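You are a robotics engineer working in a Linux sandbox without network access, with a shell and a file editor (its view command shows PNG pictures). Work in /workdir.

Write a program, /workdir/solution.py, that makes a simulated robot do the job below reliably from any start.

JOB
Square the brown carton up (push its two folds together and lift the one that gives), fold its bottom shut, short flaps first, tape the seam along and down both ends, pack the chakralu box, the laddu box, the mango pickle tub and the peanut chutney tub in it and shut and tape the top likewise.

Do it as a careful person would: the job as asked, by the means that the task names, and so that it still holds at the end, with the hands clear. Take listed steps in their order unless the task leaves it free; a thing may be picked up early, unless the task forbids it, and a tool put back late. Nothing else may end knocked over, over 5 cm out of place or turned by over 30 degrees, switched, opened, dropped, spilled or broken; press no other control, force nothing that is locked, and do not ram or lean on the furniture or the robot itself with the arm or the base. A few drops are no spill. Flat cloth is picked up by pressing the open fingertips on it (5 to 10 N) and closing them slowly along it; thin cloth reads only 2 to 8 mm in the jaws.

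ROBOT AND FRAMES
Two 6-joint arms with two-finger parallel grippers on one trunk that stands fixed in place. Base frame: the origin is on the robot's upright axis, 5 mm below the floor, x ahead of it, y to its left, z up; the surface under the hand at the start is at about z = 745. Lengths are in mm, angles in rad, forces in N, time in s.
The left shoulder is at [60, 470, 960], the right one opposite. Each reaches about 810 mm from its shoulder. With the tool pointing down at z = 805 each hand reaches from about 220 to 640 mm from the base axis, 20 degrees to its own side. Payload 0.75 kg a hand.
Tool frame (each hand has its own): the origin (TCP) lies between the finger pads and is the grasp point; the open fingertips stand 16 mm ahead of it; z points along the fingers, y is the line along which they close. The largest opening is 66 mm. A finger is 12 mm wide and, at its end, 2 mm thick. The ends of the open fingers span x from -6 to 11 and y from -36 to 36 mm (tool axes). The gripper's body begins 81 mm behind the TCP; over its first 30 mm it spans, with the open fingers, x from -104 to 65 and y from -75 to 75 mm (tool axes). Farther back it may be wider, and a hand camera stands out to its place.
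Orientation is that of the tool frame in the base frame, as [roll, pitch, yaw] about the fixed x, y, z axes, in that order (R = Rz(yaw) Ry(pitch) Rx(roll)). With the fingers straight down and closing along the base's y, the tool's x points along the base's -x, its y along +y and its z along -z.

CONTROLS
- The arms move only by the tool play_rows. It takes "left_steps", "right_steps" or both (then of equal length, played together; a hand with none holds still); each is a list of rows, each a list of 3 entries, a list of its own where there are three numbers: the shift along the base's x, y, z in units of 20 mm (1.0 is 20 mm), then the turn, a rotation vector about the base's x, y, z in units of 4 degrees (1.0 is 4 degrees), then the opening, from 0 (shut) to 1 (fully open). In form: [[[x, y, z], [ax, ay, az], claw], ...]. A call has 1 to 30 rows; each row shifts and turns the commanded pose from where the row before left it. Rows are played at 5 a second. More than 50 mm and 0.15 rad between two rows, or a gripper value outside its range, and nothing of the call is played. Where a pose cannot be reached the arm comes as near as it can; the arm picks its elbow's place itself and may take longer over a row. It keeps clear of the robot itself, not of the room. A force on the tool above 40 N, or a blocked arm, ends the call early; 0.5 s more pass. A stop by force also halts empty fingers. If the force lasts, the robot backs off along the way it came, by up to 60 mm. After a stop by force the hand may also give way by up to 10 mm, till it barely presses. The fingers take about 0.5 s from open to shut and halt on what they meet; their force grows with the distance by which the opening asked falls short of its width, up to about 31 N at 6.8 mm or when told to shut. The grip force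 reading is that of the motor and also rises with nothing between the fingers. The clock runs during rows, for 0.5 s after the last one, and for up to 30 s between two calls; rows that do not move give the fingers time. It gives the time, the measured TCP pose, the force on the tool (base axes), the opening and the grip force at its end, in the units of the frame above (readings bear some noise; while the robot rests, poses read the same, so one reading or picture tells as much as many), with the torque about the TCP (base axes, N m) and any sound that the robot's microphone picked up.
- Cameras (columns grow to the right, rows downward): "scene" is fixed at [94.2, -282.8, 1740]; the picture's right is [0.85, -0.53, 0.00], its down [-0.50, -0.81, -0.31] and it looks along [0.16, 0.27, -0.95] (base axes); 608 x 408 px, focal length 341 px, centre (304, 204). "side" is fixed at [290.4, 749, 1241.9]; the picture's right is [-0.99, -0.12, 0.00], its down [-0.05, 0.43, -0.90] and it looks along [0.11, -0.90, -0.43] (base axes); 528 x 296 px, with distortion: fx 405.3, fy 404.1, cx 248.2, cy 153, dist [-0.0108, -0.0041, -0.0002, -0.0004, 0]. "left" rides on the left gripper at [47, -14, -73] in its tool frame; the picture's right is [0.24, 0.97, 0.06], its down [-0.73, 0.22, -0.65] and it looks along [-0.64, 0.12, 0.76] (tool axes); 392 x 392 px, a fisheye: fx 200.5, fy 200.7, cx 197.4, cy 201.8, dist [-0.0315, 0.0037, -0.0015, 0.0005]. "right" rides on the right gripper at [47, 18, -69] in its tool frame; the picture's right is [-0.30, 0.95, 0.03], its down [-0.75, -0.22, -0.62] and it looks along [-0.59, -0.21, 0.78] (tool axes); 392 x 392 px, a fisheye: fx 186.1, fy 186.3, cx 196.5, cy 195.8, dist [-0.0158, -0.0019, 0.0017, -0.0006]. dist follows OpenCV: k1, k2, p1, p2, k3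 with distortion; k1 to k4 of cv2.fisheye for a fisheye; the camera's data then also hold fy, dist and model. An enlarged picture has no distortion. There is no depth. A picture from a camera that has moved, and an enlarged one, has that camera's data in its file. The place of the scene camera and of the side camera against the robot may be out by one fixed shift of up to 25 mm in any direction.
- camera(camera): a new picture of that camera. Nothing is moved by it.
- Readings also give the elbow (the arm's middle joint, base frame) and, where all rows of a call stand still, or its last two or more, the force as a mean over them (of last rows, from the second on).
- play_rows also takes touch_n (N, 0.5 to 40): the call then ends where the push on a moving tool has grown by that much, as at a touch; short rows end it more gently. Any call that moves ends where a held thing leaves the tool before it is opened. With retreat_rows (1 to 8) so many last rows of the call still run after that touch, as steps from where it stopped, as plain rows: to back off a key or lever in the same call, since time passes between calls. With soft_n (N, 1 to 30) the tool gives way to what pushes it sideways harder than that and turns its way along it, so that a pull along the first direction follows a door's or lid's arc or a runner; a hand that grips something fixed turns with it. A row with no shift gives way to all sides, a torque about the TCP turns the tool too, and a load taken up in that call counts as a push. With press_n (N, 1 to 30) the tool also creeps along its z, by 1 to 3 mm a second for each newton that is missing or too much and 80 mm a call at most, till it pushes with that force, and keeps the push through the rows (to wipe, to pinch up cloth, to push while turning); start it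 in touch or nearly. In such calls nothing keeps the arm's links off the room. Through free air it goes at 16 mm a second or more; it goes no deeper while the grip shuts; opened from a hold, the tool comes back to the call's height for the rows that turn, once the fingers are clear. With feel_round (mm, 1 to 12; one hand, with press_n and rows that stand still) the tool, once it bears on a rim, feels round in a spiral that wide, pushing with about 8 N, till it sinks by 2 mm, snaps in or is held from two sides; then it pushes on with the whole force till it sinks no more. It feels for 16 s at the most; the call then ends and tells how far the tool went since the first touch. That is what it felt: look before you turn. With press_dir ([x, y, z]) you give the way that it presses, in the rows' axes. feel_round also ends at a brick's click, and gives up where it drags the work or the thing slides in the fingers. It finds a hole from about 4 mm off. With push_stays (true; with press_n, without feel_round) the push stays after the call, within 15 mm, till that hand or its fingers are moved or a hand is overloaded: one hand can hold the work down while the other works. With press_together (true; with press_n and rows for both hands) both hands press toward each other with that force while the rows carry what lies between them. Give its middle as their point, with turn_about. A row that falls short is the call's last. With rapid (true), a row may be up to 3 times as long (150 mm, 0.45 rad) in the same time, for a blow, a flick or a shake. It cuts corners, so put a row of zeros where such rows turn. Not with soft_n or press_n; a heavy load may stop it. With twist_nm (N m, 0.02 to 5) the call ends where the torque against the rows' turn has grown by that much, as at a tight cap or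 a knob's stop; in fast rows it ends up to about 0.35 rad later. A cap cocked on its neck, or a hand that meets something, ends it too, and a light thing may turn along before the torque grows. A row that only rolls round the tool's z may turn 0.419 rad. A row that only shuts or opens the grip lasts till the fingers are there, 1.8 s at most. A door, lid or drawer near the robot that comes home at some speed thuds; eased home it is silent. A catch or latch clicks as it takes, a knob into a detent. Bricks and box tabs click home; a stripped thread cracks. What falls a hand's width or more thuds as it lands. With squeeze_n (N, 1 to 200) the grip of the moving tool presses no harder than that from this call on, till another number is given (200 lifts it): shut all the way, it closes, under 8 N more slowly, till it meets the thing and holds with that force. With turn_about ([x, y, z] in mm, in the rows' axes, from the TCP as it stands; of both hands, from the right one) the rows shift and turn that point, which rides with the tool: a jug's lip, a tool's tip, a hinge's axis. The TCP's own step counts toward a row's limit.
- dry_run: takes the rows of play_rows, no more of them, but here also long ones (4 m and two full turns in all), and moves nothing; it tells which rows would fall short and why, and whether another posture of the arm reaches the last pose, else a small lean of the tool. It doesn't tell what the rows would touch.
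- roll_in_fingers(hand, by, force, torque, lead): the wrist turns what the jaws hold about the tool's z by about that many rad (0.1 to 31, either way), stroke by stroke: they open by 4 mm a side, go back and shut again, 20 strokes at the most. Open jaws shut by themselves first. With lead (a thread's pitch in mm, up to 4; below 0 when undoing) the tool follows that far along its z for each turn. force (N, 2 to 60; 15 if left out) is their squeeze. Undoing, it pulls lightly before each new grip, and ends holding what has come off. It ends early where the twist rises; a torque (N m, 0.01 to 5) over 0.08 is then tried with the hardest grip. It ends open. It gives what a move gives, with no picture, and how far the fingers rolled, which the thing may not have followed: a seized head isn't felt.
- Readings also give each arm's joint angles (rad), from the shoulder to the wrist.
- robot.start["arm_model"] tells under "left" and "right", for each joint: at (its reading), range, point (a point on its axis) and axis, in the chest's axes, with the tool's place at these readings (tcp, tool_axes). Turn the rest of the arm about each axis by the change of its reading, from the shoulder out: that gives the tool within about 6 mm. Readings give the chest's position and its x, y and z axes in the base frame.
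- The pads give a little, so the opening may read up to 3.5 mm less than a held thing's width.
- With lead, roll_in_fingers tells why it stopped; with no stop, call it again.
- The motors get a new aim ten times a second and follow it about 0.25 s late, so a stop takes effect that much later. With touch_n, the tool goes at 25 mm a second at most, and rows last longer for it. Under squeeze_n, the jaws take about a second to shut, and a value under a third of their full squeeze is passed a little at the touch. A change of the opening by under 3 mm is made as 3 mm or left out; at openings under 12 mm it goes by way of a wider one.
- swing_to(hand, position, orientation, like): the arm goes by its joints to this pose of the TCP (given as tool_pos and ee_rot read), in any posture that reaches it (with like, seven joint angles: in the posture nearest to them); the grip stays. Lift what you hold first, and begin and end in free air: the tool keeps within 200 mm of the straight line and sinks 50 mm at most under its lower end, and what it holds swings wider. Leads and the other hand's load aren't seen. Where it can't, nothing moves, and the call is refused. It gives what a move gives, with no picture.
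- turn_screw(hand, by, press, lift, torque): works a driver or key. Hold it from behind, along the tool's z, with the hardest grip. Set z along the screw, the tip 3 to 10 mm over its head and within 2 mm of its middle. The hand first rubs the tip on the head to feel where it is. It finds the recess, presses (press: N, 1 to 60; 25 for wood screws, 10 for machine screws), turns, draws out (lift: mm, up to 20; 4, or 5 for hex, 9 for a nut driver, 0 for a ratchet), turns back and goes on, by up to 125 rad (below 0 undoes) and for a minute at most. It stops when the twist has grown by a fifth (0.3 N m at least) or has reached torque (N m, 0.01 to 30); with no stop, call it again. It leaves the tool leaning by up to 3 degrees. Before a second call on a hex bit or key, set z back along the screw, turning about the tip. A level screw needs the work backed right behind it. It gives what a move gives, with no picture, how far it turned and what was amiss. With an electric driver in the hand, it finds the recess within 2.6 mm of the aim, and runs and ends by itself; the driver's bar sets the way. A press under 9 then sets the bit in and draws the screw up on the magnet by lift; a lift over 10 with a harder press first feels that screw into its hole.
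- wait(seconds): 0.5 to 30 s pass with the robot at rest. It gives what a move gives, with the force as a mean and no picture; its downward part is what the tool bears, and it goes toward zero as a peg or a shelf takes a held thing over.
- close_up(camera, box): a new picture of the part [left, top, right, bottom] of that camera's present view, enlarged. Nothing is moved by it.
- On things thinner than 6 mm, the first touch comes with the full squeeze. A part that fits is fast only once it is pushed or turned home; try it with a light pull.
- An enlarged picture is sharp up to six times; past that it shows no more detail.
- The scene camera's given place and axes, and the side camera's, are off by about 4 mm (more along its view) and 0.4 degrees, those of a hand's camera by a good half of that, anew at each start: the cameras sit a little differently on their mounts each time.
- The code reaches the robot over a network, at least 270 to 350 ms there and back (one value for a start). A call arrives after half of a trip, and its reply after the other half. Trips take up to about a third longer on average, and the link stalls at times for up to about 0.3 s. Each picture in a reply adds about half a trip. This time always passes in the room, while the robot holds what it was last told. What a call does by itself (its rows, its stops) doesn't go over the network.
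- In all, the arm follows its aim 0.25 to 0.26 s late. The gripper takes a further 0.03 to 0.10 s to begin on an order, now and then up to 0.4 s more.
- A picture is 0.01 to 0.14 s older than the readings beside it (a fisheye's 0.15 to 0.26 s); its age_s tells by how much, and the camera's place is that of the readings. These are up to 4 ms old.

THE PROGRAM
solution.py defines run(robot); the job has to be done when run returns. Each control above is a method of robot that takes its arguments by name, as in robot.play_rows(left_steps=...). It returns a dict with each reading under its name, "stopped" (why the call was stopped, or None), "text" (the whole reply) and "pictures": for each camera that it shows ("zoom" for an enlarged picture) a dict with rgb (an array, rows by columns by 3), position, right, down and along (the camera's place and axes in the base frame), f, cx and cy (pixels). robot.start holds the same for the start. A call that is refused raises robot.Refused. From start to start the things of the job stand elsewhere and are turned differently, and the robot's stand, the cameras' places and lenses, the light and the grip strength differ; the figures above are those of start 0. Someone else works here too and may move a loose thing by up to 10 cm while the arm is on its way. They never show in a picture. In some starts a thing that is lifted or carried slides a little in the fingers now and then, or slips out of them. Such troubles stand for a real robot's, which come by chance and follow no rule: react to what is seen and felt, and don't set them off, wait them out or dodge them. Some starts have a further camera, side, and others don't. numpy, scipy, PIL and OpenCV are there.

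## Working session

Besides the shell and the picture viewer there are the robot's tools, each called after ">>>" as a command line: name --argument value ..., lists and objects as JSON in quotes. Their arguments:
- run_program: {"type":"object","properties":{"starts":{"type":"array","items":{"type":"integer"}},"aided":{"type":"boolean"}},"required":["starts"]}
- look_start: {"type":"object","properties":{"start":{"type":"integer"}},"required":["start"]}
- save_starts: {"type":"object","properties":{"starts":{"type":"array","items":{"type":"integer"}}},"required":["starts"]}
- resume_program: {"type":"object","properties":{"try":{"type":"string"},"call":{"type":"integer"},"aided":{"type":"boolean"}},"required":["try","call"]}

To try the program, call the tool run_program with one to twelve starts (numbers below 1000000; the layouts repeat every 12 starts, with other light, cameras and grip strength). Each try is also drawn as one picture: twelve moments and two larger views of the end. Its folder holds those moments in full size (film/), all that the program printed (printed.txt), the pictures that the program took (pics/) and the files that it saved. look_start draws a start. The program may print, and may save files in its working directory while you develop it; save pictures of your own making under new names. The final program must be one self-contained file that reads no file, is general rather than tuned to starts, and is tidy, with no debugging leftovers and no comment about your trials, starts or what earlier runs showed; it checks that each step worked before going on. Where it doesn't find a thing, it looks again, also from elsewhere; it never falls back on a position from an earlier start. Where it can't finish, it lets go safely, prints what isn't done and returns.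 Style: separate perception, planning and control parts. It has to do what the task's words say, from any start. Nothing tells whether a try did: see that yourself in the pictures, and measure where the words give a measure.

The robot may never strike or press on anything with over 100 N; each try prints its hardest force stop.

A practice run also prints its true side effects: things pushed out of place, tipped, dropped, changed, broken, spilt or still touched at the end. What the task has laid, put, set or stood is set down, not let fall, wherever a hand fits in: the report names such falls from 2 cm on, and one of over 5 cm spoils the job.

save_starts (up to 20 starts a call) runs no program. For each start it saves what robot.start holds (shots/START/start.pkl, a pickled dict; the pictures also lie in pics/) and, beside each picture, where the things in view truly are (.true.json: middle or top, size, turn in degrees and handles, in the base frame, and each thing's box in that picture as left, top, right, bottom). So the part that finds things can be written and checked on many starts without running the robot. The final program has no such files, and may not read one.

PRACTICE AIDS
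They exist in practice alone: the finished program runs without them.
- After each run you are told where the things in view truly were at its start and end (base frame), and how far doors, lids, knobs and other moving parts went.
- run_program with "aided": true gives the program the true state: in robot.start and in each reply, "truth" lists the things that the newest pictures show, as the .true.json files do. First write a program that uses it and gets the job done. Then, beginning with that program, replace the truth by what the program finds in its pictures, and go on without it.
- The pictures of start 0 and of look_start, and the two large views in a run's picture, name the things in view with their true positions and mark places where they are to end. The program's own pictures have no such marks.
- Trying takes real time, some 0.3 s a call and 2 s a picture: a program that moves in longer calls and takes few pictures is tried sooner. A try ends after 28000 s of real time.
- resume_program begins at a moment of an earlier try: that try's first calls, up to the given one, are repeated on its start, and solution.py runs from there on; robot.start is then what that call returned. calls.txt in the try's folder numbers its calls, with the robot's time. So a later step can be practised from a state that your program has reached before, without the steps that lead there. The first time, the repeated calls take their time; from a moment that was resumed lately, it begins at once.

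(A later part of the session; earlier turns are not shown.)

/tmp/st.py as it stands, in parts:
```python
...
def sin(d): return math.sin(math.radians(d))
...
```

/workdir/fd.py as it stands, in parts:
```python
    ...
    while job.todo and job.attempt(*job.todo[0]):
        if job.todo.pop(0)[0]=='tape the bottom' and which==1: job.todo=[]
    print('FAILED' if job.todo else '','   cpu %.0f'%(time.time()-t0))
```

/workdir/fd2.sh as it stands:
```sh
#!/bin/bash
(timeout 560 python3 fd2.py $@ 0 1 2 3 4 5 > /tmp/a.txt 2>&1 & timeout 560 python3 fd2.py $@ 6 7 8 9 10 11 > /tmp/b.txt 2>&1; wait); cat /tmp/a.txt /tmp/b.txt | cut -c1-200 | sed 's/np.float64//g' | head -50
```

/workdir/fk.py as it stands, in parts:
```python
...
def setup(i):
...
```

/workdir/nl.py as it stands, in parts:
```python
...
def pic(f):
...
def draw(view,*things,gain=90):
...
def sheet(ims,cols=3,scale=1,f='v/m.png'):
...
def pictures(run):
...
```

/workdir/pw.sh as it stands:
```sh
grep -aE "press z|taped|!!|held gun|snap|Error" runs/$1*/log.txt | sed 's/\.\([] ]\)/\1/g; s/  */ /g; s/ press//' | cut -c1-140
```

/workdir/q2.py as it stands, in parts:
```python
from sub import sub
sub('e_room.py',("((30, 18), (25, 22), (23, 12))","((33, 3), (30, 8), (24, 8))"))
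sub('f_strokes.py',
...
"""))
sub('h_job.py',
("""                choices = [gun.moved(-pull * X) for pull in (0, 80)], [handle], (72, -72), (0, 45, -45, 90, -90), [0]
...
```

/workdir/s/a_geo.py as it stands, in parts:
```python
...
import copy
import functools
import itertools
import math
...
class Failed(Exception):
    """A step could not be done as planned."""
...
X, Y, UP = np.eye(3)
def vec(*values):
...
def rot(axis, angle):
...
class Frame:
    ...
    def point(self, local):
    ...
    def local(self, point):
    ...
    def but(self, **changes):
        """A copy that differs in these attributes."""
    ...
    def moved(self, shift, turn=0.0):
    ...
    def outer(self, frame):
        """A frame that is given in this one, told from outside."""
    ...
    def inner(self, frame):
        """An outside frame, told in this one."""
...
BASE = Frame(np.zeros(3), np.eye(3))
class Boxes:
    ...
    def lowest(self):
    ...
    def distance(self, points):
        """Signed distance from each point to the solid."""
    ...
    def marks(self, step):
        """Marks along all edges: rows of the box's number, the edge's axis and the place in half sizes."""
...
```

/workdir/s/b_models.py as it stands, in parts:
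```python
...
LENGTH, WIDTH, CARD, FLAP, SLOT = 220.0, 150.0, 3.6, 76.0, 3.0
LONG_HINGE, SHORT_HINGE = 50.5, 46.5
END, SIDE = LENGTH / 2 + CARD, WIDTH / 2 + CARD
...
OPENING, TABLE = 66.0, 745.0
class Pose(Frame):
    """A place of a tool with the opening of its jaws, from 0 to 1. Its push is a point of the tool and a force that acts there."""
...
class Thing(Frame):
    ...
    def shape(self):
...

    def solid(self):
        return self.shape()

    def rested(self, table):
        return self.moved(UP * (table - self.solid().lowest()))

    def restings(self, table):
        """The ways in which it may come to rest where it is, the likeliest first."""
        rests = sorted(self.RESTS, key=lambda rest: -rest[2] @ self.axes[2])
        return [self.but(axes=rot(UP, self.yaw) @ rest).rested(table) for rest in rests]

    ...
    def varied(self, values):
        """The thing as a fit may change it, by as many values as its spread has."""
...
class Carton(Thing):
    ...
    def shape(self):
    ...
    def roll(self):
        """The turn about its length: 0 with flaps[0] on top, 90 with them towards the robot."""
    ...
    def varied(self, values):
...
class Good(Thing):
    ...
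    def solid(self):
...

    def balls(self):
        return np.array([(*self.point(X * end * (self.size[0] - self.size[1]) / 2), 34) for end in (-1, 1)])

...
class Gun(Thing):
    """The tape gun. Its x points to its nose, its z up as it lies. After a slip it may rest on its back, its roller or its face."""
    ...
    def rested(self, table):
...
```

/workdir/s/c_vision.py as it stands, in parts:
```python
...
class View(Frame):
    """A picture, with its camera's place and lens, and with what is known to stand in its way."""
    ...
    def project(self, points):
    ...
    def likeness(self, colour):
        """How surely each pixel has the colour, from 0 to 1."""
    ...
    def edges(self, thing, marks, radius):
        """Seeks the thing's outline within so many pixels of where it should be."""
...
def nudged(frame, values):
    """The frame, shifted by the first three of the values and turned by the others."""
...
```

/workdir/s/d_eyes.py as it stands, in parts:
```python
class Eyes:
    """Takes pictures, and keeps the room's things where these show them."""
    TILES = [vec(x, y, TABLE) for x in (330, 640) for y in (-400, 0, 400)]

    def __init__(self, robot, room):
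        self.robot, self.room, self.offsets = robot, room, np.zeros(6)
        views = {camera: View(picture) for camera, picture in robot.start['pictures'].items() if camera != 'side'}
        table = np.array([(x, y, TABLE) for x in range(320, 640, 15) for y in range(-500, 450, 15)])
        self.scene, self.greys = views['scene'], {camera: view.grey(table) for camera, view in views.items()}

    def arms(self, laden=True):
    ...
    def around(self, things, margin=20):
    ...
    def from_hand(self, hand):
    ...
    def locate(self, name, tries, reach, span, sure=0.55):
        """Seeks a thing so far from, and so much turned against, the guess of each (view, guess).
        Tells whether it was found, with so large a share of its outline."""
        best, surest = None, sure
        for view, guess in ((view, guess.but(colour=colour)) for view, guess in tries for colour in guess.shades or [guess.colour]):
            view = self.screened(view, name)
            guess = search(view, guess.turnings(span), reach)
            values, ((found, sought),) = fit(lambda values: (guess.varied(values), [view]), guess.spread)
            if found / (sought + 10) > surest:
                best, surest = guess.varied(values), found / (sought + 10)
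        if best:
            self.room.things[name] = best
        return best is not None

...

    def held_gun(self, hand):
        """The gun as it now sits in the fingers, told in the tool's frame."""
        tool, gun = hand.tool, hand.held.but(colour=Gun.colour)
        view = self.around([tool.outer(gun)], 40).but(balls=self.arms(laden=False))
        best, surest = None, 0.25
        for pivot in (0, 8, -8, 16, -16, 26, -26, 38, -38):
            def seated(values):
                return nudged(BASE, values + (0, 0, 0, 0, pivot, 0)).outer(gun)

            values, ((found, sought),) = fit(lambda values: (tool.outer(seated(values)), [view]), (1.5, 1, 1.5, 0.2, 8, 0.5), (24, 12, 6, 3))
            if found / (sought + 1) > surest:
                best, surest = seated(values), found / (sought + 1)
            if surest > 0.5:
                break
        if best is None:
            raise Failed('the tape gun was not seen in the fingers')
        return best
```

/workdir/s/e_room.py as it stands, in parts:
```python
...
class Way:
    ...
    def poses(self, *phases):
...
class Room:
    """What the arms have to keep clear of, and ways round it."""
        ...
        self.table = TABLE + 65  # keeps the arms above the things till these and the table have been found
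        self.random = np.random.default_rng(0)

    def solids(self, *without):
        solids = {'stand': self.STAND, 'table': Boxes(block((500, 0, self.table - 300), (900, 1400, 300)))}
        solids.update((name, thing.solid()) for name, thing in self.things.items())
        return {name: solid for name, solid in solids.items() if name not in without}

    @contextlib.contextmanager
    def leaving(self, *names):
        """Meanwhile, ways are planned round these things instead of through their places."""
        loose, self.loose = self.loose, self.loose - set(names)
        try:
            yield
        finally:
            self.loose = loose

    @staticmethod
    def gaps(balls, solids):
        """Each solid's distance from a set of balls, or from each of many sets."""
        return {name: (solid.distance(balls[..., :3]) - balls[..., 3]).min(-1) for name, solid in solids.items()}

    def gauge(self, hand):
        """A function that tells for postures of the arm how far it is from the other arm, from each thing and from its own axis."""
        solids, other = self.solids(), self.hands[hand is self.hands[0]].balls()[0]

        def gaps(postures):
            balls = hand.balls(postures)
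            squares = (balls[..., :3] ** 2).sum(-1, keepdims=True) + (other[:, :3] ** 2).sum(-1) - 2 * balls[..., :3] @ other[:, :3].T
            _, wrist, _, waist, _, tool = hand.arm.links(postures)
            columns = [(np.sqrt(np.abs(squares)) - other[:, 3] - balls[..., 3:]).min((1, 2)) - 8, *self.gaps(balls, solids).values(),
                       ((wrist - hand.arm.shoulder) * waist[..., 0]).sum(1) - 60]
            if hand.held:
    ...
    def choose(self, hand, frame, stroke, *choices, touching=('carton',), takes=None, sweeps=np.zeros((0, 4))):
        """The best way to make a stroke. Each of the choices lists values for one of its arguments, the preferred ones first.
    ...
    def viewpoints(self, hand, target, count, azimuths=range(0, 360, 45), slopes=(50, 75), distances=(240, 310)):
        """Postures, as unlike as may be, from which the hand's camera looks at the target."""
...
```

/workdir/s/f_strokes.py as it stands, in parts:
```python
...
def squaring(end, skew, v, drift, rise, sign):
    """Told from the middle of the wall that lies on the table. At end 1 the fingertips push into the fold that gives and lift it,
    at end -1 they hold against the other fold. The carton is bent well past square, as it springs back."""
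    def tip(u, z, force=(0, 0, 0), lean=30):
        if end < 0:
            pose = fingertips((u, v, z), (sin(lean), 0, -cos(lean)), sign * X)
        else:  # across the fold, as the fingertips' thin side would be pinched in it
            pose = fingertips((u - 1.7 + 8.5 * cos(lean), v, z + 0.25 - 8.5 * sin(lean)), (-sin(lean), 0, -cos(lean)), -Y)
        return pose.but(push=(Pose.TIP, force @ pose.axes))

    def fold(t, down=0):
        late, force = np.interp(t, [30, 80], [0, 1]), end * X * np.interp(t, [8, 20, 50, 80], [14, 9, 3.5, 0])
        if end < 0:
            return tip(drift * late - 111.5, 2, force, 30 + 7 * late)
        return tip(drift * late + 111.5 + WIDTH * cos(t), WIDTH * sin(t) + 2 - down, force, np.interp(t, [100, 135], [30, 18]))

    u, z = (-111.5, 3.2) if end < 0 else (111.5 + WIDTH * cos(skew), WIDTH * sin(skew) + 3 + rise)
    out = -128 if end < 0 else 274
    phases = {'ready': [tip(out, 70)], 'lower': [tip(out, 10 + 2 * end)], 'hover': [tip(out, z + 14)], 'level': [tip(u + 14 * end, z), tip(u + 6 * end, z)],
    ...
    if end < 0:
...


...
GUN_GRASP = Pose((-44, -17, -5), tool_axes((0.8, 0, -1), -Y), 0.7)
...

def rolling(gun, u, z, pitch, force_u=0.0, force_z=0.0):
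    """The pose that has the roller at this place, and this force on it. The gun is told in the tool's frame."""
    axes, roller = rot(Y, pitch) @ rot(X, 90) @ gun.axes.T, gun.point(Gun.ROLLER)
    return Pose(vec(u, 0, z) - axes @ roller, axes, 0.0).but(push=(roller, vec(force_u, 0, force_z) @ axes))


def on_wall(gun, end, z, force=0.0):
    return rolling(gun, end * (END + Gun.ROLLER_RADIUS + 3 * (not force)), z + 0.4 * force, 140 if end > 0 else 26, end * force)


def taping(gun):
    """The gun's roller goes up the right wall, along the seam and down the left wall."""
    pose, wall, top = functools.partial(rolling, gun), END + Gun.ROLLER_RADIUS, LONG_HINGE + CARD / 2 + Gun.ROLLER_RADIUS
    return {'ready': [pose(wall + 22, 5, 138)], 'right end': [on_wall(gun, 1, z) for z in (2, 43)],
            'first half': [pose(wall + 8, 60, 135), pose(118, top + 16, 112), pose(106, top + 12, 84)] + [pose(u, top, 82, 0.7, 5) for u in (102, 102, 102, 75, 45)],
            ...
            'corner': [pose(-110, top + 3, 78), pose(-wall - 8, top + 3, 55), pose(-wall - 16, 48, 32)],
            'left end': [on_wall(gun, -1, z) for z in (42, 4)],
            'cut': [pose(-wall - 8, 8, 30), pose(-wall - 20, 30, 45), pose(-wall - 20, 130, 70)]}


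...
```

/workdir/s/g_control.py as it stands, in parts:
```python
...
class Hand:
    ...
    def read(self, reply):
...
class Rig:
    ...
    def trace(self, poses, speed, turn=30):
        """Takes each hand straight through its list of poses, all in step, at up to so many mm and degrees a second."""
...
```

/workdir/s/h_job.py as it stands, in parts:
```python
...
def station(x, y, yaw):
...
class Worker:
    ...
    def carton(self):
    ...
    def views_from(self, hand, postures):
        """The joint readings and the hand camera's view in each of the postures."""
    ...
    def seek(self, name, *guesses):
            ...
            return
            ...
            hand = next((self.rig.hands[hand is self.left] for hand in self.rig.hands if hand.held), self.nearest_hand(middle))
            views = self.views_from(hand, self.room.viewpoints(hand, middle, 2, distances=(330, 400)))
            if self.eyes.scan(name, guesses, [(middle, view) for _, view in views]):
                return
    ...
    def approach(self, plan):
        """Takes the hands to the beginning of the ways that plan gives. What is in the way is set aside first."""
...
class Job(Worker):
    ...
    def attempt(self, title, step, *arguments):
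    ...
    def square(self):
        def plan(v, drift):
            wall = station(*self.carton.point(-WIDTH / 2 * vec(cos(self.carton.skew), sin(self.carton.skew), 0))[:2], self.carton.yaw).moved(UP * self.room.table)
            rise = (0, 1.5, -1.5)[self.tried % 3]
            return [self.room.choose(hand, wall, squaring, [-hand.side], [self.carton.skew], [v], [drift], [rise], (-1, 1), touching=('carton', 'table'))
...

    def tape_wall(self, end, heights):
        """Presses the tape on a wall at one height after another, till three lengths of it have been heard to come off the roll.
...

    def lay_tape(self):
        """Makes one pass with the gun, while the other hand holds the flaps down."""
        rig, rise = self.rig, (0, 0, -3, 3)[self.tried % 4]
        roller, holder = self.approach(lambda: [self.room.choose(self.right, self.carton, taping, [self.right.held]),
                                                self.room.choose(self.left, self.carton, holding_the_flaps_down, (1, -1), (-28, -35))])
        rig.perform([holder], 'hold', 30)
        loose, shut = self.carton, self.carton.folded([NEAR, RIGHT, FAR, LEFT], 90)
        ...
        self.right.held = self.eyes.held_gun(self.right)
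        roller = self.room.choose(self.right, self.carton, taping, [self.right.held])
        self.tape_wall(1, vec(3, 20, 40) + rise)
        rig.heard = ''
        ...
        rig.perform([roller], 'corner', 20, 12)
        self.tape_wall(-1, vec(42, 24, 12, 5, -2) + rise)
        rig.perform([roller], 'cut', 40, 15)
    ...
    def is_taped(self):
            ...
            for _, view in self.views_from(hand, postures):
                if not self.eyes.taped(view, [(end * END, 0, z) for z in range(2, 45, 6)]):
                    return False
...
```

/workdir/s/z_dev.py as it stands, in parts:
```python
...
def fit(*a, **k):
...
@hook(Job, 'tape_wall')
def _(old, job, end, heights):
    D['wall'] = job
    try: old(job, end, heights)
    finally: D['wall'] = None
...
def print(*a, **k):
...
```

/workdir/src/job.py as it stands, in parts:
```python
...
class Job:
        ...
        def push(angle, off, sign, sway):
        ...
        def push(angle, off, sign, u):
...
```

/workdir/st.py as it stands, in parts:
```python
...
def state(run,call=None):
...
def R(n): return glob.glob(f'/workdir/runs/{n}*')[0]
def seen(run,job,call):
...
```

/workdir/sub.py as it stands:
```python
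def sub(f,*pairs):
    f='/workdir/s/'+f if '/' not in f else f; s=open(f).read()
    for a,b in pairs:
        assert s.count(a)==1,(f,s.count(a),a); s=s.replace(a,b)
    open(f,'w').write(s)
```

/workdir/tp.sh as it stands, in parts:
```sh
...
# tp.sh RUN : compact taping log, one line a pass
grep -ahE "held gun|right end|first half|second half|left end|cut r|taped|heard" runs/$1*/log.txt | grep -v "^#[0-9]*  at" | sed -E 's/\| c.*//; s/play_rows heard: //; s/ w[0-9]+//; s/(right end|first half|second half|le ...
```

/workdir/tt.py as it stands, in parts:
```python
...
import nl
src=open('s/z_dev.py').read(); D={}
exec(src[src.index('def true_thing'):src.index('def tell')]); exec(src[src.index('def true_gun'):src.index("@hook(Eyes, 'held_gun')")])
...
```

```bash
cd /workdir && ./pw.sh 095 | tail -n +12 | head -40
```

```text
#404 z43 F3.0 read [-120 -1 47] p14 w22.1 true [-128 1 37] p17 c [-1 3] rips 0
#405 z44 F4.0 read [-120 -1 47] p14 w22.1 true [-128 1 37] p17 c [-1 3] rips 0
#406 z44 F5.0 read [-119 -1 47] p14 w22.1 true [-127 0 36] p17 c [-1 3] rips 1
#407 z42 F0.0 read [-127 3 43] p14 w22.1 true [-136 4 31] p18 c [-1 3] rips 1
#408 z24 F0.0 read [-129 4 24] p15 w22.1 true [-137 4 14] p18 c [-1 3] rips 1
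#409 z26 F5.0 read [-118 -0 27] p14 w22.3 true [-127 1 15] p18 c [-1 3] rips 2
#410 z24 F0.0 read [-128 2 23] p14 w22.3 true [-137 2 9] p19 c [-1 3] rips 2
#411 z12 F0.0 read [-129 2 11] p15 w22.3 true [-138 2 -1] p19 c [-1 3] rips 2
#412 z14 F5.0 read [-117 -0 14] p14 w22.3 true [-127 2 0] p18 c [-1 3] rips 3
#413 z12 F0.0 read [-128 1 10] p14 w22.3 true [-138 4 -5] p19 c [-1 3] rips 3
#415 play_rows heard: snap
#437 taped True
#443 taped True
#449 taped True
```

```bash
cd /workdir; cat > t23.py <<'E'
from fk import *
import nl
src=open('s/f_strokes.py').read()
r,job=setup(7)
while job.todo[0][0]!='tape the bottom': assert job.attempt(*job.todo[0]); job.todo.pop(0)
for k in list(job.things):
    if k!='carton': del job.things[k]
c0=job.carton; job.right.held=GUN_GRASP.inner(Gun(BASE.origin,BASE.axes)); job.right.width=21; job.room.table=731
c=c0.but(flaps=np.array([[52,80,52,80],[90]*4],float)); res=[]
for st in eval(sys.argv[1]):
    S=station(*st); job.things['carton']=c.but(origin=S.origin,axes=S.axes).rested(job.room.table); out=[]
    for p in eval(sys.argv[2]):
        exec(src.replace('140 if end > 0 else 26','140 if end > 0 else %d'%p).replace('(42, 4)','(42, 8)'),nl.__dict__)
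        try: w=job.room.choose(job.right,job.carton,nl.taping,[job.right.held]); out.append('%d: %.0f %.2f'%(p,w.gap,w.ease))
        except Failed as e: break
    if out:
        try: w=job.room.choose(job.left, job.carton, holding_the_flaps_down, (1, -1), (-28, -35)); print(st,*out,'| L %.0f %.2f'%(w.gap,w.ease))
        except Failed: pass
E
python3 t23.py "itertools.product((410,430,450,470),(-170,-200,-230,-260),(-44,-50,-56,-62))" "(18,14,10)" | sed 's/np.float64//g' | head -50
```

```text
(no output)
```

```bash
cd /workdir && sed -i 's/job.room.table=731/print(job.room.table); job.room.table-=8/; s/except Failed as e: break/except Failed as e: print(st,p,str(e)[46:]) if V else 0; break/' t23.py; grep -n "140 if end" s/f_strokes.py | cut -c1-150; python3 t23.py "[(440,-220,-60),(450,-230,-56)]" "(26,18,14,10)" -v | sed 's/np.float64//g' | head
```

```text
133:    return rolling(gun, end * (END + Gun.ROLLER_RADIUS + 3 * (not force)), z + 0.4 * force, 140 if end > 0 else 26, end * force)
738.5325377473125
(440, -220, -60) 18 [({'stand': -2}, (0.25))]
(450, -230, -56) 18 [({'stand': -10}, (0.31))]
```

```bash
cd /workdir && cat > /tmp/e1.py <<'E'
import sys; sys.path.insert(0,'/workdir')
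from sub import sub
sub('f_strokes.py',
('''def on_wall(gun, end, z, force=0.0):
    return rolling(gun, end * (END + Gun.ROLLER_RADIUS + 3 * (not force)), z + 0.4 * force, 140 if end > 0 else 26, end * force)


def taping(gun):
    """The gun's roller goes up the right wall, along the seam and down the left wall."""
    pose, wall, top = functools.partial(rolling, gun), END + Gun.ROLLER_RADIUS, LONG_HINGE + CARD / 2 + Gun.ROLLER_RADIUS
''','''def taping(gun, pitch):
    """The roller of the gun, which is told in the tool's frame, goes up the right wall, along the seam and down the left wall.
    The lower the gun's pitch is there, the less force the tape needs."""
    def pose(u, z, pitch, force_u=0.0, force_z=0.0):
        axes, roller = rot(Y, pitch) @ rot(X, 90) @ gun.axes.T, gun.point(Gun.ROLLER)
        return Pose(vec(u, 0, z) - axes @ roller, axes, 0.0).but(push=(roller, vec(force_u, 0, force_z) @ axes))

    wall, top = END + Gun.ROLLER_RADIUS, LONG_HINGE + CARD / 2 + Gun.ROLLER_RADIUS
'''),
('''def rolling(gun, u, z, pitch, force_u=0.0, force_z=0.0):
    """The pose that has the roller at this place, and this force on it. The gun is told in the tool's frame."""
    axes, roller = rot(Y, pitch) @ rot(X, 90) @ gun.axes.T, gun.point(Gun.ROLLER)
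    return Pose(vec(u, 0, z) - axes @ roller, axes, 0.0).but(push=(roller, vec(force_u, 0, force_z) @ axes))


''',''),
("[on_wall(gun, 1, z) for z in (2, 43)]","[pose(wall + 3, z, 140) for z in (3, 20, 40)]"),
("[on_wall(gun, -1, z) for z in (42, 4)]","[pose(-wall - 3, z, pitch) for z in (46, 30, 19, 12, 5)]"),
("pose(-wall - 8, 8, 30), pose","pose(-wall - 12, 12, 30), pose"))
sub('a_geo.py',("import functools\n",""))
s=open('/workdir/s/h_job.py').read(); a=s.index('    def tape_wall('); b=s.index('    def lay_tape(')
s=s[:a]+'''    def tape_wall(self, stops):
        """Presses the tape on a wall at one stop after another, till three lengths of it have been heard to come off the roll.
        It is pressed little harder than that takes, as the gun yields in the fingers."""
        def press(force):
            pose = stop.moved(0.4 * force * UP - min(force, 3) * outward).but(push=(stop.push[0], force * outward @ stop.axes))
            rig.trace({self.right: [pose] * 3}, 20, 12)
            return rig.heard.count('rip')

        rig, forces = self.rig, range(3, 12)
        rig.heard, outward = '', self.carton.axes[:, 0] * np.sign(self.carton.local(stops[0].origin)[0])
        for stop in stops:
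            rips = press(0)
            enough = next((force for force in forces if press(force) > rips), None)
            if enough:
                forces = range(enough, min(enough + 3, 12))
            if press(0) >= 3:
                return

'''+s[b:]
open('/workdir/s/h_job.py','w').write(s)
sub('h_job.py',
('''        rig, rise = self.rig, (0, 0, -3, 3)[self.tried % 4]
        roller, holder = self.approach(lambda: [self.room.choose(self.right, self.carton, taping, [self.right.held]),
                                                self.room.choose(self.left, self.carton, holding_the_flaps_down, (1, -1), (-28, -35))])
''','''        def rolling():
            return self.room.choose(self.right, self.carton, taping, [self.right.held], range(12, 31, 3))

        rig, rise = self.rig, UP * (0, 0, -4, 4)[self.tried % 4]
        _, holder = self.approach(lambda: [rolling(), self.room.choose(self.left, self.carton, holding_the_flaps_down, (1, -1), (-28, -35))])
'''),
("        roller = self.room.choose(self.right, self.carton, taping, [self.right.held])\n","        roller = rolling()\n"),
("self.tape_wall(1, vec(3, 20, 40) + rise)","self.tape_wall([stop.moved(rise) for stop in roller.poses('right end')])"),
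("self.tape_wall(-1, vec(42, 24, 12, 5, -2) + rise)","self.tape_wall([stop.moved(rise) for stop in roller.poses('left end')])"),
("range(2, 45, 6)","range(1, 45, 3)"))
sub('z_dev.py',("def _(old, job, end, heights):","def _(old, job, *a):"),("old(job, end, heights)","old(job, *a)"))
E
python3 /tmp/e1.py; cat > t23.py <<'E'
from fk import *
r,job=setup(7)
while job.todo[0][0]!='tape the bottom': assert job.attempt(*job.todo[0]); job.todo.pop(0)
for k in list(job.things):
    if k!='carton': del job.things[k]
c0=job.carton; job.right.held=GUN_GRASP.inner(Gun(BASE.origin,BASE.axes)); job.right.width=21; job.room.table=734
c=c0.but(flaps=np.array([[52,80,52,80],[90]*4],float)); res=[]
for st in eval(sys.argv[1]):
    S=station(*st); job.things['carton']=c.but(origin=S.origin,axes=S.axes).rested(job.room.table); out=[]
    for p in eval(sys.argv[2]):
        try: w=job.room.choose(job.right,job.carton,taping,[job.right.held],[p]); out.append('%d: %.0f %.2f'%(p,w.gap,w.ease))
        except Failed as e: break
    if out and V:
        d=Room.STAND.distance(w.swept[:,:3])-w.swept[:,3]; b=w.swept[d.argmin()]; print(b, w.poses('left end')[-1].local(b[:3]))
    if len(out)>1:
        try: w=job.room.choose(job.left, job.carton, holding_the_flaps_down, (1, -1), (-28, -35)); print(st,*out,'| L %.0f %.2f'%(w.gap,w.ease))
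        except Failed as e: print(st,*out,str(e)[60:])
E
python3 t23.py "[(410,-176,-51.5),(440,-220,-60)]" "(27,24,21,18,15,12)" -v | sed 's/np.float64//g'; python3 t23.py "itertools.product((410,430,450,470),(-170,-200,-230,-260),(-50,-56,-62))" "(21,18,15,12)" | sed 's/np.float64//g' | head -30; sed -n '/^class Arm/,/def __init__/p' s/b_models.py
```

```text
[138.3  53.7 859.3  16. ] [ 14.  61. -87.]
(410, -176, -51.5) 27: 12 0.32 24: 8 0.32 | L 12 0.15
[203.6  50.1 847.7  16. ] [ 14.  61. -87.]
(440, -220, -60) 27: 12 0.32 24: 12 0.32 21: 4 0.29 n[]
(450, -200, -62) 21: 12 0.09 18: 12 0.05 15: 12 0.02 n[]
(450, -230, -62) 21: 12 0.27 18: 12 0.23 15: 12 0.18 12: 11 0.13 n[]
(450, -260, -62) 21: 12 0.32 18: 12 0.32 15: 12 0.28 12: 11 0.23 n[]
(470, -170, -56) 21: 12 0.08 18: 10 0.05 15: 9 0.02 n[]
(470, -200, -56) 21: 12 0.22 18: 10 0.22 15: 9 0.19 12: 8 0.16 n[]
(470, -200, -62) 21: 12 0.05 18: 12 0.02 n[]
(470, -230, -56) 21: 12 0.18 18: 10 0.18 15: 9 0.18 12: 8 0.18 n[]
(470, -230, -62) 21: 12 0.23 18: 12 0.19 15: 12 0.16 12: 12 0.12 n[]
(470, -260, -56) 21: 12 0.14 18: 10 0.14 15: 9 0.14 12: 8 0.14 n[]
(470, -260, -62) 21: 12 0.32 18: 12 0.32 15: 12 0.27 12: 12 0.22 n[]
class Arm:
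    """The kinematics of one arm, whose joints and base may stand a little off what is read."""
    UPPER, CRANK, FORE, HAND, STRENGTH = 305.9, 0.1965, 300.0, 200.0, 10.7
    LOW = vec(-3.054, -1.815, 0.035, -3.054, -1.832, -3.054)
    HIGH = vec(3.054, 1.221, 3.106, 3.054, 2.199, 3.054)

    def __init__(self, side, offsets=(0,) * 6, shift=(0, 0, 0), tilt=(0, 0)):
```

```bash
cd /workdir && grep -a "see tape\|conv" runs/093_start58/log.txt | cut -c1-150; for s in 48 49 50 51 52 53 54 55 56 57 58 59; do echo -n "$s "; sed -n '/== square/,/== fold/p' runs/093_start$s/log.txt | grep -aE "feel|squeeze|level" | grep -v " at " | sed -E 's/\| c.*//; s/#[0-9]* +//; s/ w0//g; s/ +/ /g; s/\[ /[/g; s/ \]/]/g' | sed -E 's/^level l \[[^ ]* [^ ]* ([^]]*)\] F[0-9]* r \[[^ ]* [^ ]* ([^]]*)\].*/lev \1 \2/' | tr '\n' ';' | sed 's/\(squeeze[^;]*;\)/\1\n   /g' | grep -v '^ *$'; done
```

```text
#122   see tape [ 688.2 -438.9  767.3] 113.2 [86, 100] r260
#123   see tape [ 674.3 -446.1  767.3] 120.2 [66, 80] r40
48 feel l [1.3 -1. -6.6] F25 r [0.3 -0.4 -5.1] F21;lev -1.7 0.1;feel l [2.2 -8.6 -1.8] F18 r [3.9 9.2 0.2] F17;squeeze l [0.7 4.2 3.6] F28 r [0.6 4.2 0.6] F26 ;
49 feel l [0.7 -0.7 -8.5] F21 r [1. 0.2 -4.2] F22;lev -0.5 -0.7;feel l [0.6 -7.9 0.7] F17 r [5.1 8.9 -1.6] F21;squeeze l [-3.4 2. 1.1] F27 r [-4.6 4.7 2.3] F27 ;
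50 feel l [0.9 -0.4 -7.2] F27 r [0.8 0.1 -3.2] F23;lev 0.1 -1.2;feel l [4.2 -9.3 -0.4] F18 r [1.2 7.8 -1.4] F14;squeeze l [2.2 2.5 2.2] F25 r [1.1 5.2 6.2] F23 ;
51 feel l [1.7 -1.4 -6.8] F7 r [1.1 0.2 -5.] F27;lev -0.5 -0.4;feel l [0.3 -5.8 0.6] F19 r [6. 10.3 -2.5] F15;squeeze l [-3.4 10.3 13.1] F26 r [-3.5 3.5 3.4] F25 ;
52 feel l [1.8 -2.4 -6.8] F26 r [2. 0.7 -4.4] F19;lev -0.8 -0.2;feel l [6.1 -12.1 -0.7] F23 r [0.6 5.4 -0.9] F12;squeeze l [4.4 2.5 3.9] F28 r [3.9 2. 3.1] F26 ;
53 feel l [1.1 -0.7 -6.4] F25 r [0.7 0.5 -3.7] F19;lev -1.3 -1.;feel l [6. -10. 0.4] F21 r [2. 7.4 -1.1] F11;squeeze l [3. 4.1 4.8] F25 r [1.8 4.1 5.6] F24 ;
54 feel l [0.1 -0.8 -5.3] F22 r [2.5 1.5 -4.7] F22;lev -1.5 0.9;feel l [-0.1 -7.8 -0.4] F8 r [6.9 10.8 -1.8] F19;squeeze l [-5.4 -0.6 1.1] F27 r [-6.2 2.5 5.] F24 ;
55 feel l [0.7 -1.3 -7.4] F27 r [1.4 0.6 -4.3] F20;lev 0.2 -0.5;feel l [1.9 -9.6 -1.1] F23 r [0.6 7.9 -0.6] F16;squeeze l [1.9 2.2 3.] F29 r [1.8 2.4 2.1] F28 ;
56 feel l [0.8 -1.1 -5.9] F21 r [1.2 0.2 -3.8] F24;lev -0.3 1.1;feel l [2.2 -8.7 -0.8] F16 r [2.4 8.2 0.4] F13;squeeze l [22.7 -2.9 16.] F7 r [-22.3 -2.9 11.2] F8 ;
   feel l [0.7 -0.8 -6.7] F21 r [1. 0.6 -2.5] F18;lev -1. -0.;feel l [3.2 -8.2 -0.2] F16 r [1.6 6.9 -2.] F11;squeeze l [24.9 -3.3 16.9] F7 r [-23.1 -3.2 10.3] F7 ;
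   feel l [1.4 -2. -7.7] F24 r [0.2 0.2 -3.2] F21;lev 0.4 -0.6;feel l [4.1 -9.3 -0.4] F22 r [2. 6.3 -1.4] F13;squeeze l [1.6 3.3 2.8] F24 r [0.8 2.9 3.9] F24 ;
57 feel l [1.1 -1.8 -8.3] F19 r [1.9 0.8 -4.2] F29;lev 0.3 -0.6;feel l [3.4 -10.4 -0.7] F21 r [0.5 6.6 -2.5] F15;squeeze l [1. 3.5 1.6] F30 r [0.6 4.3 2.9] F31 ;
58 feel l [1.2 -1.7 -6.9] F19 r [0.5 0.6 -3.9] F19;lev -0.6 -1.3;feel l [3.6 -8.3 -1.7] F16 r [1. 6.9 -0.2] F11;squeeze l [24.3 -2. 23.] F6 r [-25.7 -1. 8.4] F10 ;
59 feel l [3. -0.7 -4.4] F10 r [1.5 0.3 -5.] F17;lev -0.9 0.6;feel l [6.2 -10.2 -0.5] F20 r [-0.1 6.4 -1.1] F12;squeeze l [3.1 5. 4.9] F28 r [2.5 1.8 3.9] F24 ;
```

```bash
cd /workdir && cat > /tmp/v1.py <<'E'
import sys; sys.path.insert(0,'/workdir')
from st import *
run=R('093_start58'); job,_,_=state(run,126); ims=[]; print([p[0] for p in pictures(run) if 110<p[0]<128])
job2,_,_=state(run,127); g=job2.things['tape gun']; print(g.axes)
for n in (120,123):
    v,T=seen(run,job,n); ims+=[draw(v,g),v.likeness('warm')]
sheet(ims,4,0.55)
E
python3 /tmp/v1.py; python3 - <<'E'
import sys; sys.path.insert(0,'/workdir')
from sub import sub
sub('f_strokes.py',("WIDTH * sin(skew) + 3 + rise","WIDTH * sin(skew) + 0.8 + rise"))
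sub('h_job.py',("rise = (0, 1.5, -1.5)[self.tried % 3]","rise = (0, -1.2, 1.5)[self.tried % 3]"))
E
```

```text
[112, 115, 116, 117, 118, 119, 120, 121, 122, 123, 124, 125, 126, 127]
[[-0.5  0.9  0. ]
 [ 0.9  0.5  0. ]
 [ 0.   0.  -1. ]]
```

View /workdir/v/m.png

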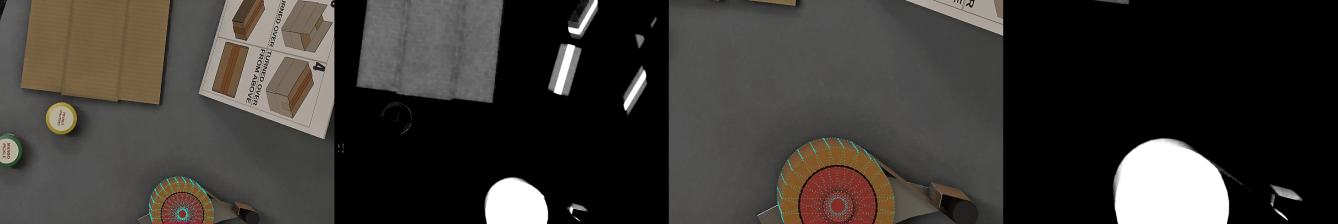

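```bash
cd /workdir && cat > /tmp/v1.py <<'E'
import sys; sys.path.insert(0,'/workdir')
from st import *
fs={int(f.split('start')[1].split('/')[0]):f for f in glob.glob('/workdir/runs/*/pics/000_scene.png')}
fs.update({int(f.split('/')[3]):f for f in glob.glob('/workdir/shots/*/pics/000_scene.png')})
held=GUN_GRASP.inner(Gun(BASE.origin,BASE.axes)); S=station(410,-176,-51.5).moved(UP*868)
g=S.outer(taping(held,20)['ready'][0]).outer(held); out=[]
for s,f in sorted(fs.items(),key=lambda x:(x[0]%12,x[0])):
    v=View(pic(f)); m=lambda P:np.minimum(v.project(P),v.size-v.project(P)).min()
    out.append('%d:%d/%d/%d'%(s,m(g.point(Gun.ROLL)[None]),m(g.point((-150,-17,0))[None]),m(vec(620,-520,770)[None])))
print(*out)
for s in (10,46,58,0,36,48): v=View(pic(fs[s])); print(s,v.origin,v.axes[:,2]*10,v.axes[:,0]*10,v.size,v.focal)
E
python3 /tmp/v1.py; grep -ah -A1 "held gun" runs/093*/log.txt | grep -av '^--' | sed -E 's/#[0-9]* +//; s/ +/ /g' | paste - - | cut -c1-150 | awk 'NR%2' | head -20
```

```text
0:118/23/97 36:165/95/142 48:102/53/57 1:112/53/106 37:143/69/99 49:117/52/119 2:70/-19/77 14:130/55/99 38:93/42/52 50:64/-9/39 3:138/55/119 27:49/-31/45 39:129/45/105 51:139/51/120 4:17/-82/16 40:11/-97/0 52:142/60/115 100:37/-63/40 5:134/51/89 41:133/54/87 53:127/24/86 6:43/-62/42 42:26/-79/20 54:108/0/75 7:74/-37/34 43:95/17/86 55:62/-18/57 8:33/-76/25 44:51/-52/44 56:44/-64/38 9:127/30/105 45:83/6/101 57:95/26/106 10:95/14/91 46:25/-68/13 58:25/-50/-25 11:141/56/101 23:149/67/117 47:130/65/124 59:22/-84/6
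10 [ 223.2  -60.3 1765.3] [ 1.7 -0.  -9.8] [ -0.2 -10.    0. ] [608. 408.] [491.1 491.1]
46 [ 200.6  108.6 1746.2] [ 1.3 -1.5 -9.8] [-7.5 -6.6  0. ] [608. 408.] [395.2 395.2]
58 [ 437.1 -163.9 2125. ] [-0.3  1.1 -9.9] [ 9.7  2.6 -0. ] [608. 408.] [544.6 544.6]
0 [  94.2 -282.8 1740. ] [ 1.6  2.7 -9.5] [ 8.5 -5.3 -0. ] [608. 408.] [340.9 340.9]
36 [ 164.  -125.9 1782.5] [ 1.2  0.7 -9.9] [ 5.  -8.7  0. ] [608. 408.] [292.1 292.1]
48 [ 242.1 -230.2 1784.6] [ 0.4  1.7 -9.9] [ 9.8 -2.  -0. ] [608. 408.] [372.2 372.2]
held gun [ 3.4 0.3 0.3 -0.3 -2.9 -1.2] [[109, 150]]	roller err [ 0.4 -2.8 -2.8]
held gun [-0.4 0.5 1.9 -0.3 -0.5 -0.7] [[109, 150]]	roller err [ 0.3 -0.6 -3.8]
held gun [ 1.6 0.5 2.5 -0.4 -1.9 -1.1] [[108, 162]]	roller err [-2.5 1.7 -2.8]
held gun [-0.1 0.7 2.8 -0.4 -2.2 -1. ] [[104, 165]]	roller err [-2.1 -0.2 -2.8]
held gun [-0.3 -0. 0. 0. -5.9 -0. ] [[70, 139], [70, 139], [70, 139], [23, 153], [70, 139], [22, 151], [70, 139], [1, 129], [1, 126]]	roller err [-0.7
held gun [-1. -0.8 2.5 0. -1. 0.3] [[71, 139]]	roller err [-2.3 -2.4 1.1]
held gun [ 1.8 -0.1 1.3 -0.2 -2. -0.8] [[93, 151]]	roller err [ 1.6 0.4 -1.6]
held gun [ 3.7 0.7 -0.4 -0.5 -2.5 -0.9] [[83, 156]]	roller err [-6.7 -3.7 -0.2]
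held gun [ 4.9 -0.6 0.7 -0.1 0.9 -0.4] [[413, 694]]	roller err [-3.1 1.8 -2.5]
held gun [ 0.7 -0.3 3. -0.2 -1. -1.2] [[99, 151]]	roller err [ 0.6 -3.6 -3.9]
held gun [ 1.9 -0.9 3.9 0. -2.8 -0.5] [[229, 325]]	roller err [-0.9 -1.7 -4.1]
held gun [ 1.1 -1. 2.8 0. -2.4 -0.8] [[429, 722]]	roller err [ 1.5 -2.9 -3.4]
held gun [ 8.7 -1.4 0.6 -0.1 -1.4 -0.2] [[156, 213]]	roller err [-0.5 2.7 -1.9]
held gun [ 4.3 0. -0.2 -0.4 -2.2 -1.2] [[118, 159]]	roller err [ 2.7 9.8 -3.3]
held gun [-0. -1.8 -0.9 0.5 -1. 1.2] [[208, 258]]	roller err [2.5 5.2 1. ]
```

```bash
cd /workdir; cat > /tmp/e1.py <<'E'
import sys; sys.path.insert(0,'/workdir')
from sub import sub
s=open('/workdir/s/d_eyes.py').read(); a=s.index('    def held_gun(')
s=s[:a]+'''    def held_gun(self, hand):
        """The gun as it now sits in the fingers, told in the tool's frame. The scene camera also tells how far the tool is off."""
        def seated(values):
            gun = tool.outer(nudged(BASE, values[:6] + (0, 0, 0, 0, pivot, 0)).outer(hand.held.but(colour=colour)))
            return gun.moved(values[6:]), [near.moved(values[6:]), scene]

        tool, best, surest = hand.tool, None, 0.25
        near, scene = (view.but(balls=self.arms(laden=False)) for view in (self.from_hand(hand), self.around([tool.outer(hand.held)], 40)))
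        for pivot, colour in itertools.product((0, 8, -8, 16, -16, 26, -26, 38, -38), Gun.shades):
            values, counts = fit(seated, (3, 1, 3, 0.5, 8, 1, 2, 2, 2), (24, 12, 6, 3))
            if counts[:, 0].sum() / (counts[:, 1].sum() + 1) > surest:
                best, surest = seated(values)[0], counts[:, 0].sum() / (counts[:, 1].sum() + 1)
            if surest > 0.55:
                break
        if best is None:
            raise Failed('the tape gun was not seen in the fingers')
        return tool.inner(best)
'''
open('/workdir/s/d_eyes.py','w').write(s)
sub('d_eyes.py',
("[vec(x, y, TABLE) for x in (330, 640) for y in (-400, 0, 400)]","[vec(x, y, TABLE) for y in (-400, 0, 400) for x in (640, 330)]"),
("""            if found / (sought + 10) > surest:
                best, surest = guess.varied(values), found / (sought + 10)
        if best:""","""            thing = guess.varied(values)
            if found / (sought + 10) > surest and thing.is_told_by(view.edges(thing, thing.shape().marks(thing.grain), 2).marks):
                best, surest = thing, found / (sought + 10)
        if best:"""))
sub('b_models.py',
("""    def solid(self):
        return self.shape()

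    def rested(self, table):
        return self.moved(UP * (table - self.solid().lowest()))
""","""    def solid(self):
        return self.shape()

    def is_told_by(self, marks):
        \"\"\"Whether these marks of its outline are enough to tell how it lies.\"\"\"
        return True

    def rested(self, table):
        return self.moved(UP * (table - self.solid().lowest()))
"""),
("""    def balls(self):
        handle = ""","""    def is_told_by(self, marks):
        \"\"\"Its round roll alone does not tell which way it points.\"\"\"
        return (marks[:, 0] == 0).sum() >= 14

    def balls(self):
        handle = """))
sub('e_room.py',
('''    @contextlib.contextmanager
    def leaving(self, *names):
        """Meanwhile, ways are planned round these things instead of through their places."""
        loose, self.loose = self.loose, self.loose - set(names)
        try:
            yield
        finally:
            self.loose = loose
''','''    @contextlib.contextmanager
    def meanwhile(self, name, value):
        before = getattr(self, name)
        setattr(self, name, value)
        try:
            yield
        finally:
            setattr(self, name, before)

    def leaving(self, *names):
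        """Meanwhile, ways are planned round these things instead of through their places."""
        return self.meanwhile('loose', self.loose - set(names))

    def wary(self):
        """Meanwhile, the arms keep above whatever may lie unseen on the table."""
        return self.meanwhile('table', TABLE + 100)
'''))
sub('h_job.py',
("""            views = self.views_from(hand, self.room.viewpoints(hand, middle, 2, distances=(330, 400)))
""","""            with self.room.wary():
                views = self.views_from(hand, self.room.viewpoints(hand, middle, 2, distances=(330, 400)))
"""))
E
python3 /tmp/e1.py; grep -n "def marks" -A16 s/a_geo.py; grep -n "def inner" -A4 s/a_geo.py;  grep -n "def moved" -A4 s/a_geo.py; ls runs/093_start58/state_*; ./b.sh 'fail|turn the' 093_start58 115
```

```text
152:    def marks(self, step):
153-        """Marks along all edges: rows of the box's number, the edge's axis and the place in half sizes."""
154-        marks = []
155-        for number, half in enumerate(self.halves):
156-            for axis in range(3):
157-                count = int(2 * half[axis] / step + 0.25)
158-                marks += [(number, axis, *corner[:axis], (2 * k + 1) / count - 1, *corner[axis:])
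159-                          for k in range(count) for corner in itertools.product((-1, 1), repeat=2)]
160-        return np.array(marks)
161-
162-    def at(self, marks):
163-        """The places of the marks."""
164-        number = marks[:, 0].astype(int)
165-        return self.centres[number] + np.einsum('nij,nj->ni', self.axes[number], marks[:, 2:] * self.halves[number])
166-
167-
168-def block(centre, half, yaw=0.0):
112:    def inner(self, frame):
113-        """An outside frame, told in this one."""
114-        return frame.but(origin=self.local(frame.origin), axes=self.axes.T @ frame.axes)
115-
116-
92:    def moved(self, shift, turn=0.0):
93-        return self.but(origin=self.origin + shift, axes=rot(UP, turn) @ self.axes)
94-
95-    def near(self, other, distance, turn):
96-        return math.dist(self.origin[:2], other.origin[:2]) <= distance and abs(wrap(self.yaw - other.yaw)) <= turn
runs/093_start58/state_0.pkl
runs/093_start58/state_115.pkl
runs/093_start58/state_127.pkl
runs/093_start58/state_216.pkl
2159 lines
```

>>> resume_program --try "093_start58" --call 115 --aided true

```text
start 58: the program ran to its end; ended at 1348 s after 354 calls; force stops 0; side effects: none; picture: runs/096_start58/film.png
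truly, at the start (base frame, mm): chakralu box middle [413.0, 253.0, 756.0], turned 13.0 degrees; brown carton inside top [387.0, -11.0, 816.0], turned -82.0 degrees; laddu box middle [531.0, 275.0, 755.0], turned 45.0 degrees; mango pickle tub middle [351.0, -387.0, 757.0], turned -74.0 degrees; peanut chutney tub middle [430.0, -307.0, 757.0], turned -84.0 degrees; brown carton back bottom flap middle [365.0, -165.0, 748.0], turned to 0.0 degrees (shut 90.0, open 0.0); brown carton right bottom flap middle [374.0, -200.0, 742.0], turned to -0.0 degrees (shut 90.0, open 0.0); brown carton left bottom flap middle [342.0, 18.0, 746.0], turned to 0.0 degrees (shut 90.0, open 0.0); brown carton back wall middle [453.0, -152.0, 748.0], turned to 178.0 degrees (shut 90.0, open 0.0); brown carton left wall middle [426.0, 31.0, 746.0], turned to 2.0 degrees (shut 90.0, open 0.0); brown carton front bottom flap middle [343.0, -17.0, 739.0], turned to 0.0 degrees (shut 90.0, open 0.0); brown carton left top flap middle [510.0, 43.0, 746.0], turned to 0.0 degrees (shut 90.0, open 0.0); brown carton back top flap middle [541.0, -139.0, 748.0], turned to 0.0 degrees (shut 90.0, open 0.0); brown carton right top flap middle [542.0, -175.0, 742.0], turned to -0.0 degrees (shut 90.0, open 0.0); brown carton front top flap middle [519.0, 9.0, 739.0], turned to 0.0 degrees (shut 90.0, open 0.0); red tape gun middle [654.0, -438.0, 766.0], turned 42.0 degrees
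truly, at the end (base frame, mm): brown carton middle [358.0, -225.0, 864.0], turned -51.0 degrees; chakralu box middle [413.0, 253.0, 756.0], turned 13.0 degrees; brown carton inside top [418.0, -177.0, 908.0], turned -51.0 degrees; laddu box middle [531.0, 275.0, 755.0], turned 45.0 degrees; mango pickle tub middle [351.0, -387.0, 757.0], turned -74.0 degrees; peanut chutney tub middle [535.0, -370.0, 757.0], turned -85.0 degrees; brown carton front bottom flap middle [388.0, -201.0, 914.0], turned to 90.1 degrees (shut 90.0, open 0.0); brown carton right bottom flap middle [464.0, -234.0, 911.0], turned to 90.0 degrees (shut 90.0, open 0.0); brown carton front top flap middle [359.0, -225.0, 775.0], turned to 1.1 degrees (shut 90.0, open 0.0); brown carton right wall middle [488.0, -264.0, 864.0], turned to 89.9 degrees (shut 90.0, open 0.0)
truly, parts that move: brown carton back bottom flap turns from 90 (shut) to 0 (open) degrees: 0 at the start, 0 to 90.6 on the way, 90.3 at the end; brown carton right bottom flap turns from 90 (shut) to 0 (open) degrees: -0 at the start, -0 to 134.5 on the way, 90 at the end; brown carton left bottom flap turns from 90 (shut) to 0 (open) degrees: 0 at the start, 0 to 127.8 on the way, 90 at the end; brown carton back wall turns from 90 (shut) to 0 (open) degrees: 178 at the start, 45 to 178 on the way, 90.1 at the end; brown carton left wall turns from 90 (shut) to 0 (open) degrees: 2 at the start, 2 to 135 on the way, 89.9 at the end; brown carton front bottom flap turns from 90 (shut) to 0 (open) degrees: 0 at the start, -0.8 to 90.3 on the way, 90.1 at the end; brown carton left top flap turns from 90 (shut) to 0 (open) degrees: 0 at the start, 0 to 0 on the way, -0 at the end; brown carton back top flap turns from 90 (shut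) to 0 (open) degrees: 0 at the start, -1.2 to 4.5 on the way, 0.5 at the end
```

```bash
cd /workdir && grep -aE "see tape|squeeze|feel|==|roller err" runs/096*/log.txt | cut -c1-150 | head -24; ./pw.sh 096 | grep -v F0.0 | head -30
```

```text
#115 == find the other things t 231.3 wall 0 cpu 0
#122   see tape gun NOT FOUND [89, 103] r260
#123   see tape gun NOT FOUND [8, 190] r40
#124   see tape gun NOT FOUND [68, 192] r150
#130   see tape gun NOT FOUND [90, 103] r260
#141   see tape gun NOT FOUND [44, 139] r260
#156   see tape [ 645.1 -441.2  767.3] 41.0 [144, 151] r260
#160 == square the carton up t 384.7 wall 247 cpu 161
#190      feel l [ 1.8 -1.6 -7.3] F17 r [ 3.4 -1.  -4. ] F16
#203      feel l [ 5.  -8.1 -0.1] F18 r [ 0.4  8.8 -1.2] F10
#204      squeeze l [3.9 5.4 7.1] F29 w0 r [2.7 4.  4.1] F23 w0 | c [448. -82. 751.] -82 90 tip -2 sk 7 [0, 0, 0, 0]
#215 == fold the bottom's short flaps t 542.2 wall 340 cpu 163
#267 == fold the bottom's far flap t 715.6 wall 456 cpu 164
#289 == fold the bottom's near flap t 804.6 wall 520 cpu 165
#316 == tape the bottom t 890.3 wall 586 cpu 165
#339   see tape [ 644.8 -441.7  767.3] 41.1 | err [-9.2 -3.7  1.3] -0.9 tilt 0 [150, 162] r20
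#344   see tape [ 645.  -442.   767.3] 41.0 | err [-9.  -4.   1.3] -1.0 tilt 0 [151, 169] r20
#362     roller err [-13.7  -7.7  -0.8]
#435   see tape gun NOT FOUND [67, 78] r40
#436   see tape gun NOT FOUND [70, 82] r150
#442   see tape gun NOT FOUND [75, 84] r260
#457   see tape [ 652.9 -436.1  767.3] 39.4 [160, 169] r260
#469 == turn the carton over t 1348.1 wall 1033 cpu 245
#469 == end t 1348.1 wall 1033
#362 held gun [ 0.2 0.1 1.8 -0.2 -1.7 0.3 -7.1 5.9 -2.7] [[207, 274]]
#364 z4 F3.0 read [117 -1 9] p141 w21.8 true [130 6 8] p141 c [3 7] rips 0
#365 z5 F4.0 read [115 -1 10] p141 w21.8 true [129 7 8] p141 c [3 7] rips 0
#366 z5 F5.0 read [115 -1 10] p141 w21.8 true [129 8 8] p141 c [3 7] rips 0
#367 z5 F6.0 read [114 -2 12] p142 w21.8 true [129 8 8] p141 c [3 7] rips 1
#370 z22 F6.0 read [114 -0 27] p142 w21.8 true [129 9 23] p141 c [3 8] rips 2
#373 z42 F6.0 read [113 -1 48] p142 w21.8 true [129 9 43] p140 c [3 8] rips 3
#387 z47 F3.0 read [-117 -1 52] p11 w21.8 true [-121 6 59] p11 c [3 8] rips 0
#388 z48 F4.0 read [-114 -3 54] p11 w21.8 true [-117 3 61] p11 c [3 8] rips 0
#389 z48 F5.0 read [-111 -2 54] p11 w21.8 true [-115 5 60] p11 c [3 8] rips 0
#390 z48 F6.0 read [-109 -2 55] p10 w21.8 true [-112 5 63] p10 c [3 8] rips 0
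#391 z49 F7.0 read [-107 -3 56] p10 w21.8 true [-111 3 61] p11 c [3 8] rips 0
#392 z49 F8.0 read [-105 -3 57] p10 w21.8 true [-108 3 64] p10 c [3 8] rips 0
#393 z50 F9.0 read [-103 -4 57] p10 w21.8 true [-106 4 64] p9 c [3 8] rips 0
#394 z50 F10.0 read [-100 -5 59] p9 w21.8 true [-104 3 65] p10 c [3 8] rips 0
#395 z50 F11.0 read [-98 -6 60] p9 w21.8 true [-101 1 68] p9 c [3 8] rips 0
#398 z31 F3.0 read [-119 -2 33] p12 w21.8 true [-124 4 37] p13 c [3 8] rips 0
#399 z32 F4.0 read [-119 -2 33] p12 w21.8 true [-123 4 40] p12 c [3 8] rips 0
#400 z32 F5.0 read [-119 -3 33] p12 w21.8 true [-122 4 40] p12 c [3 7] rips 1
#403 z21 F5.0 read [-118 -4 23] p12 w21.8 true [-123 5 26] p13 c [3 7] rips 2
#406 z14 F5.0 read [-118 -3 15] p12 w21.8 true [-123 5 18] p13 c [3 8] rips 2
#407 z14 F6.0 read [-117 -4 16] p12 w21.8 true [-123 6 17] p14 c [3 8] rips 2
#408 z15 F7.0 read [-117 -4 16] p12 w21.8 true [-123 6 17] p14 c [3 8] rips 2
#411 z7 F5.0 read [-117 -3 8] p12 w21.8 true [-123 6 9] p14 c [3 8] rips 3
#414 play_rows heard: snap
#459 taped True
#465 taped True
#469 taped True
```

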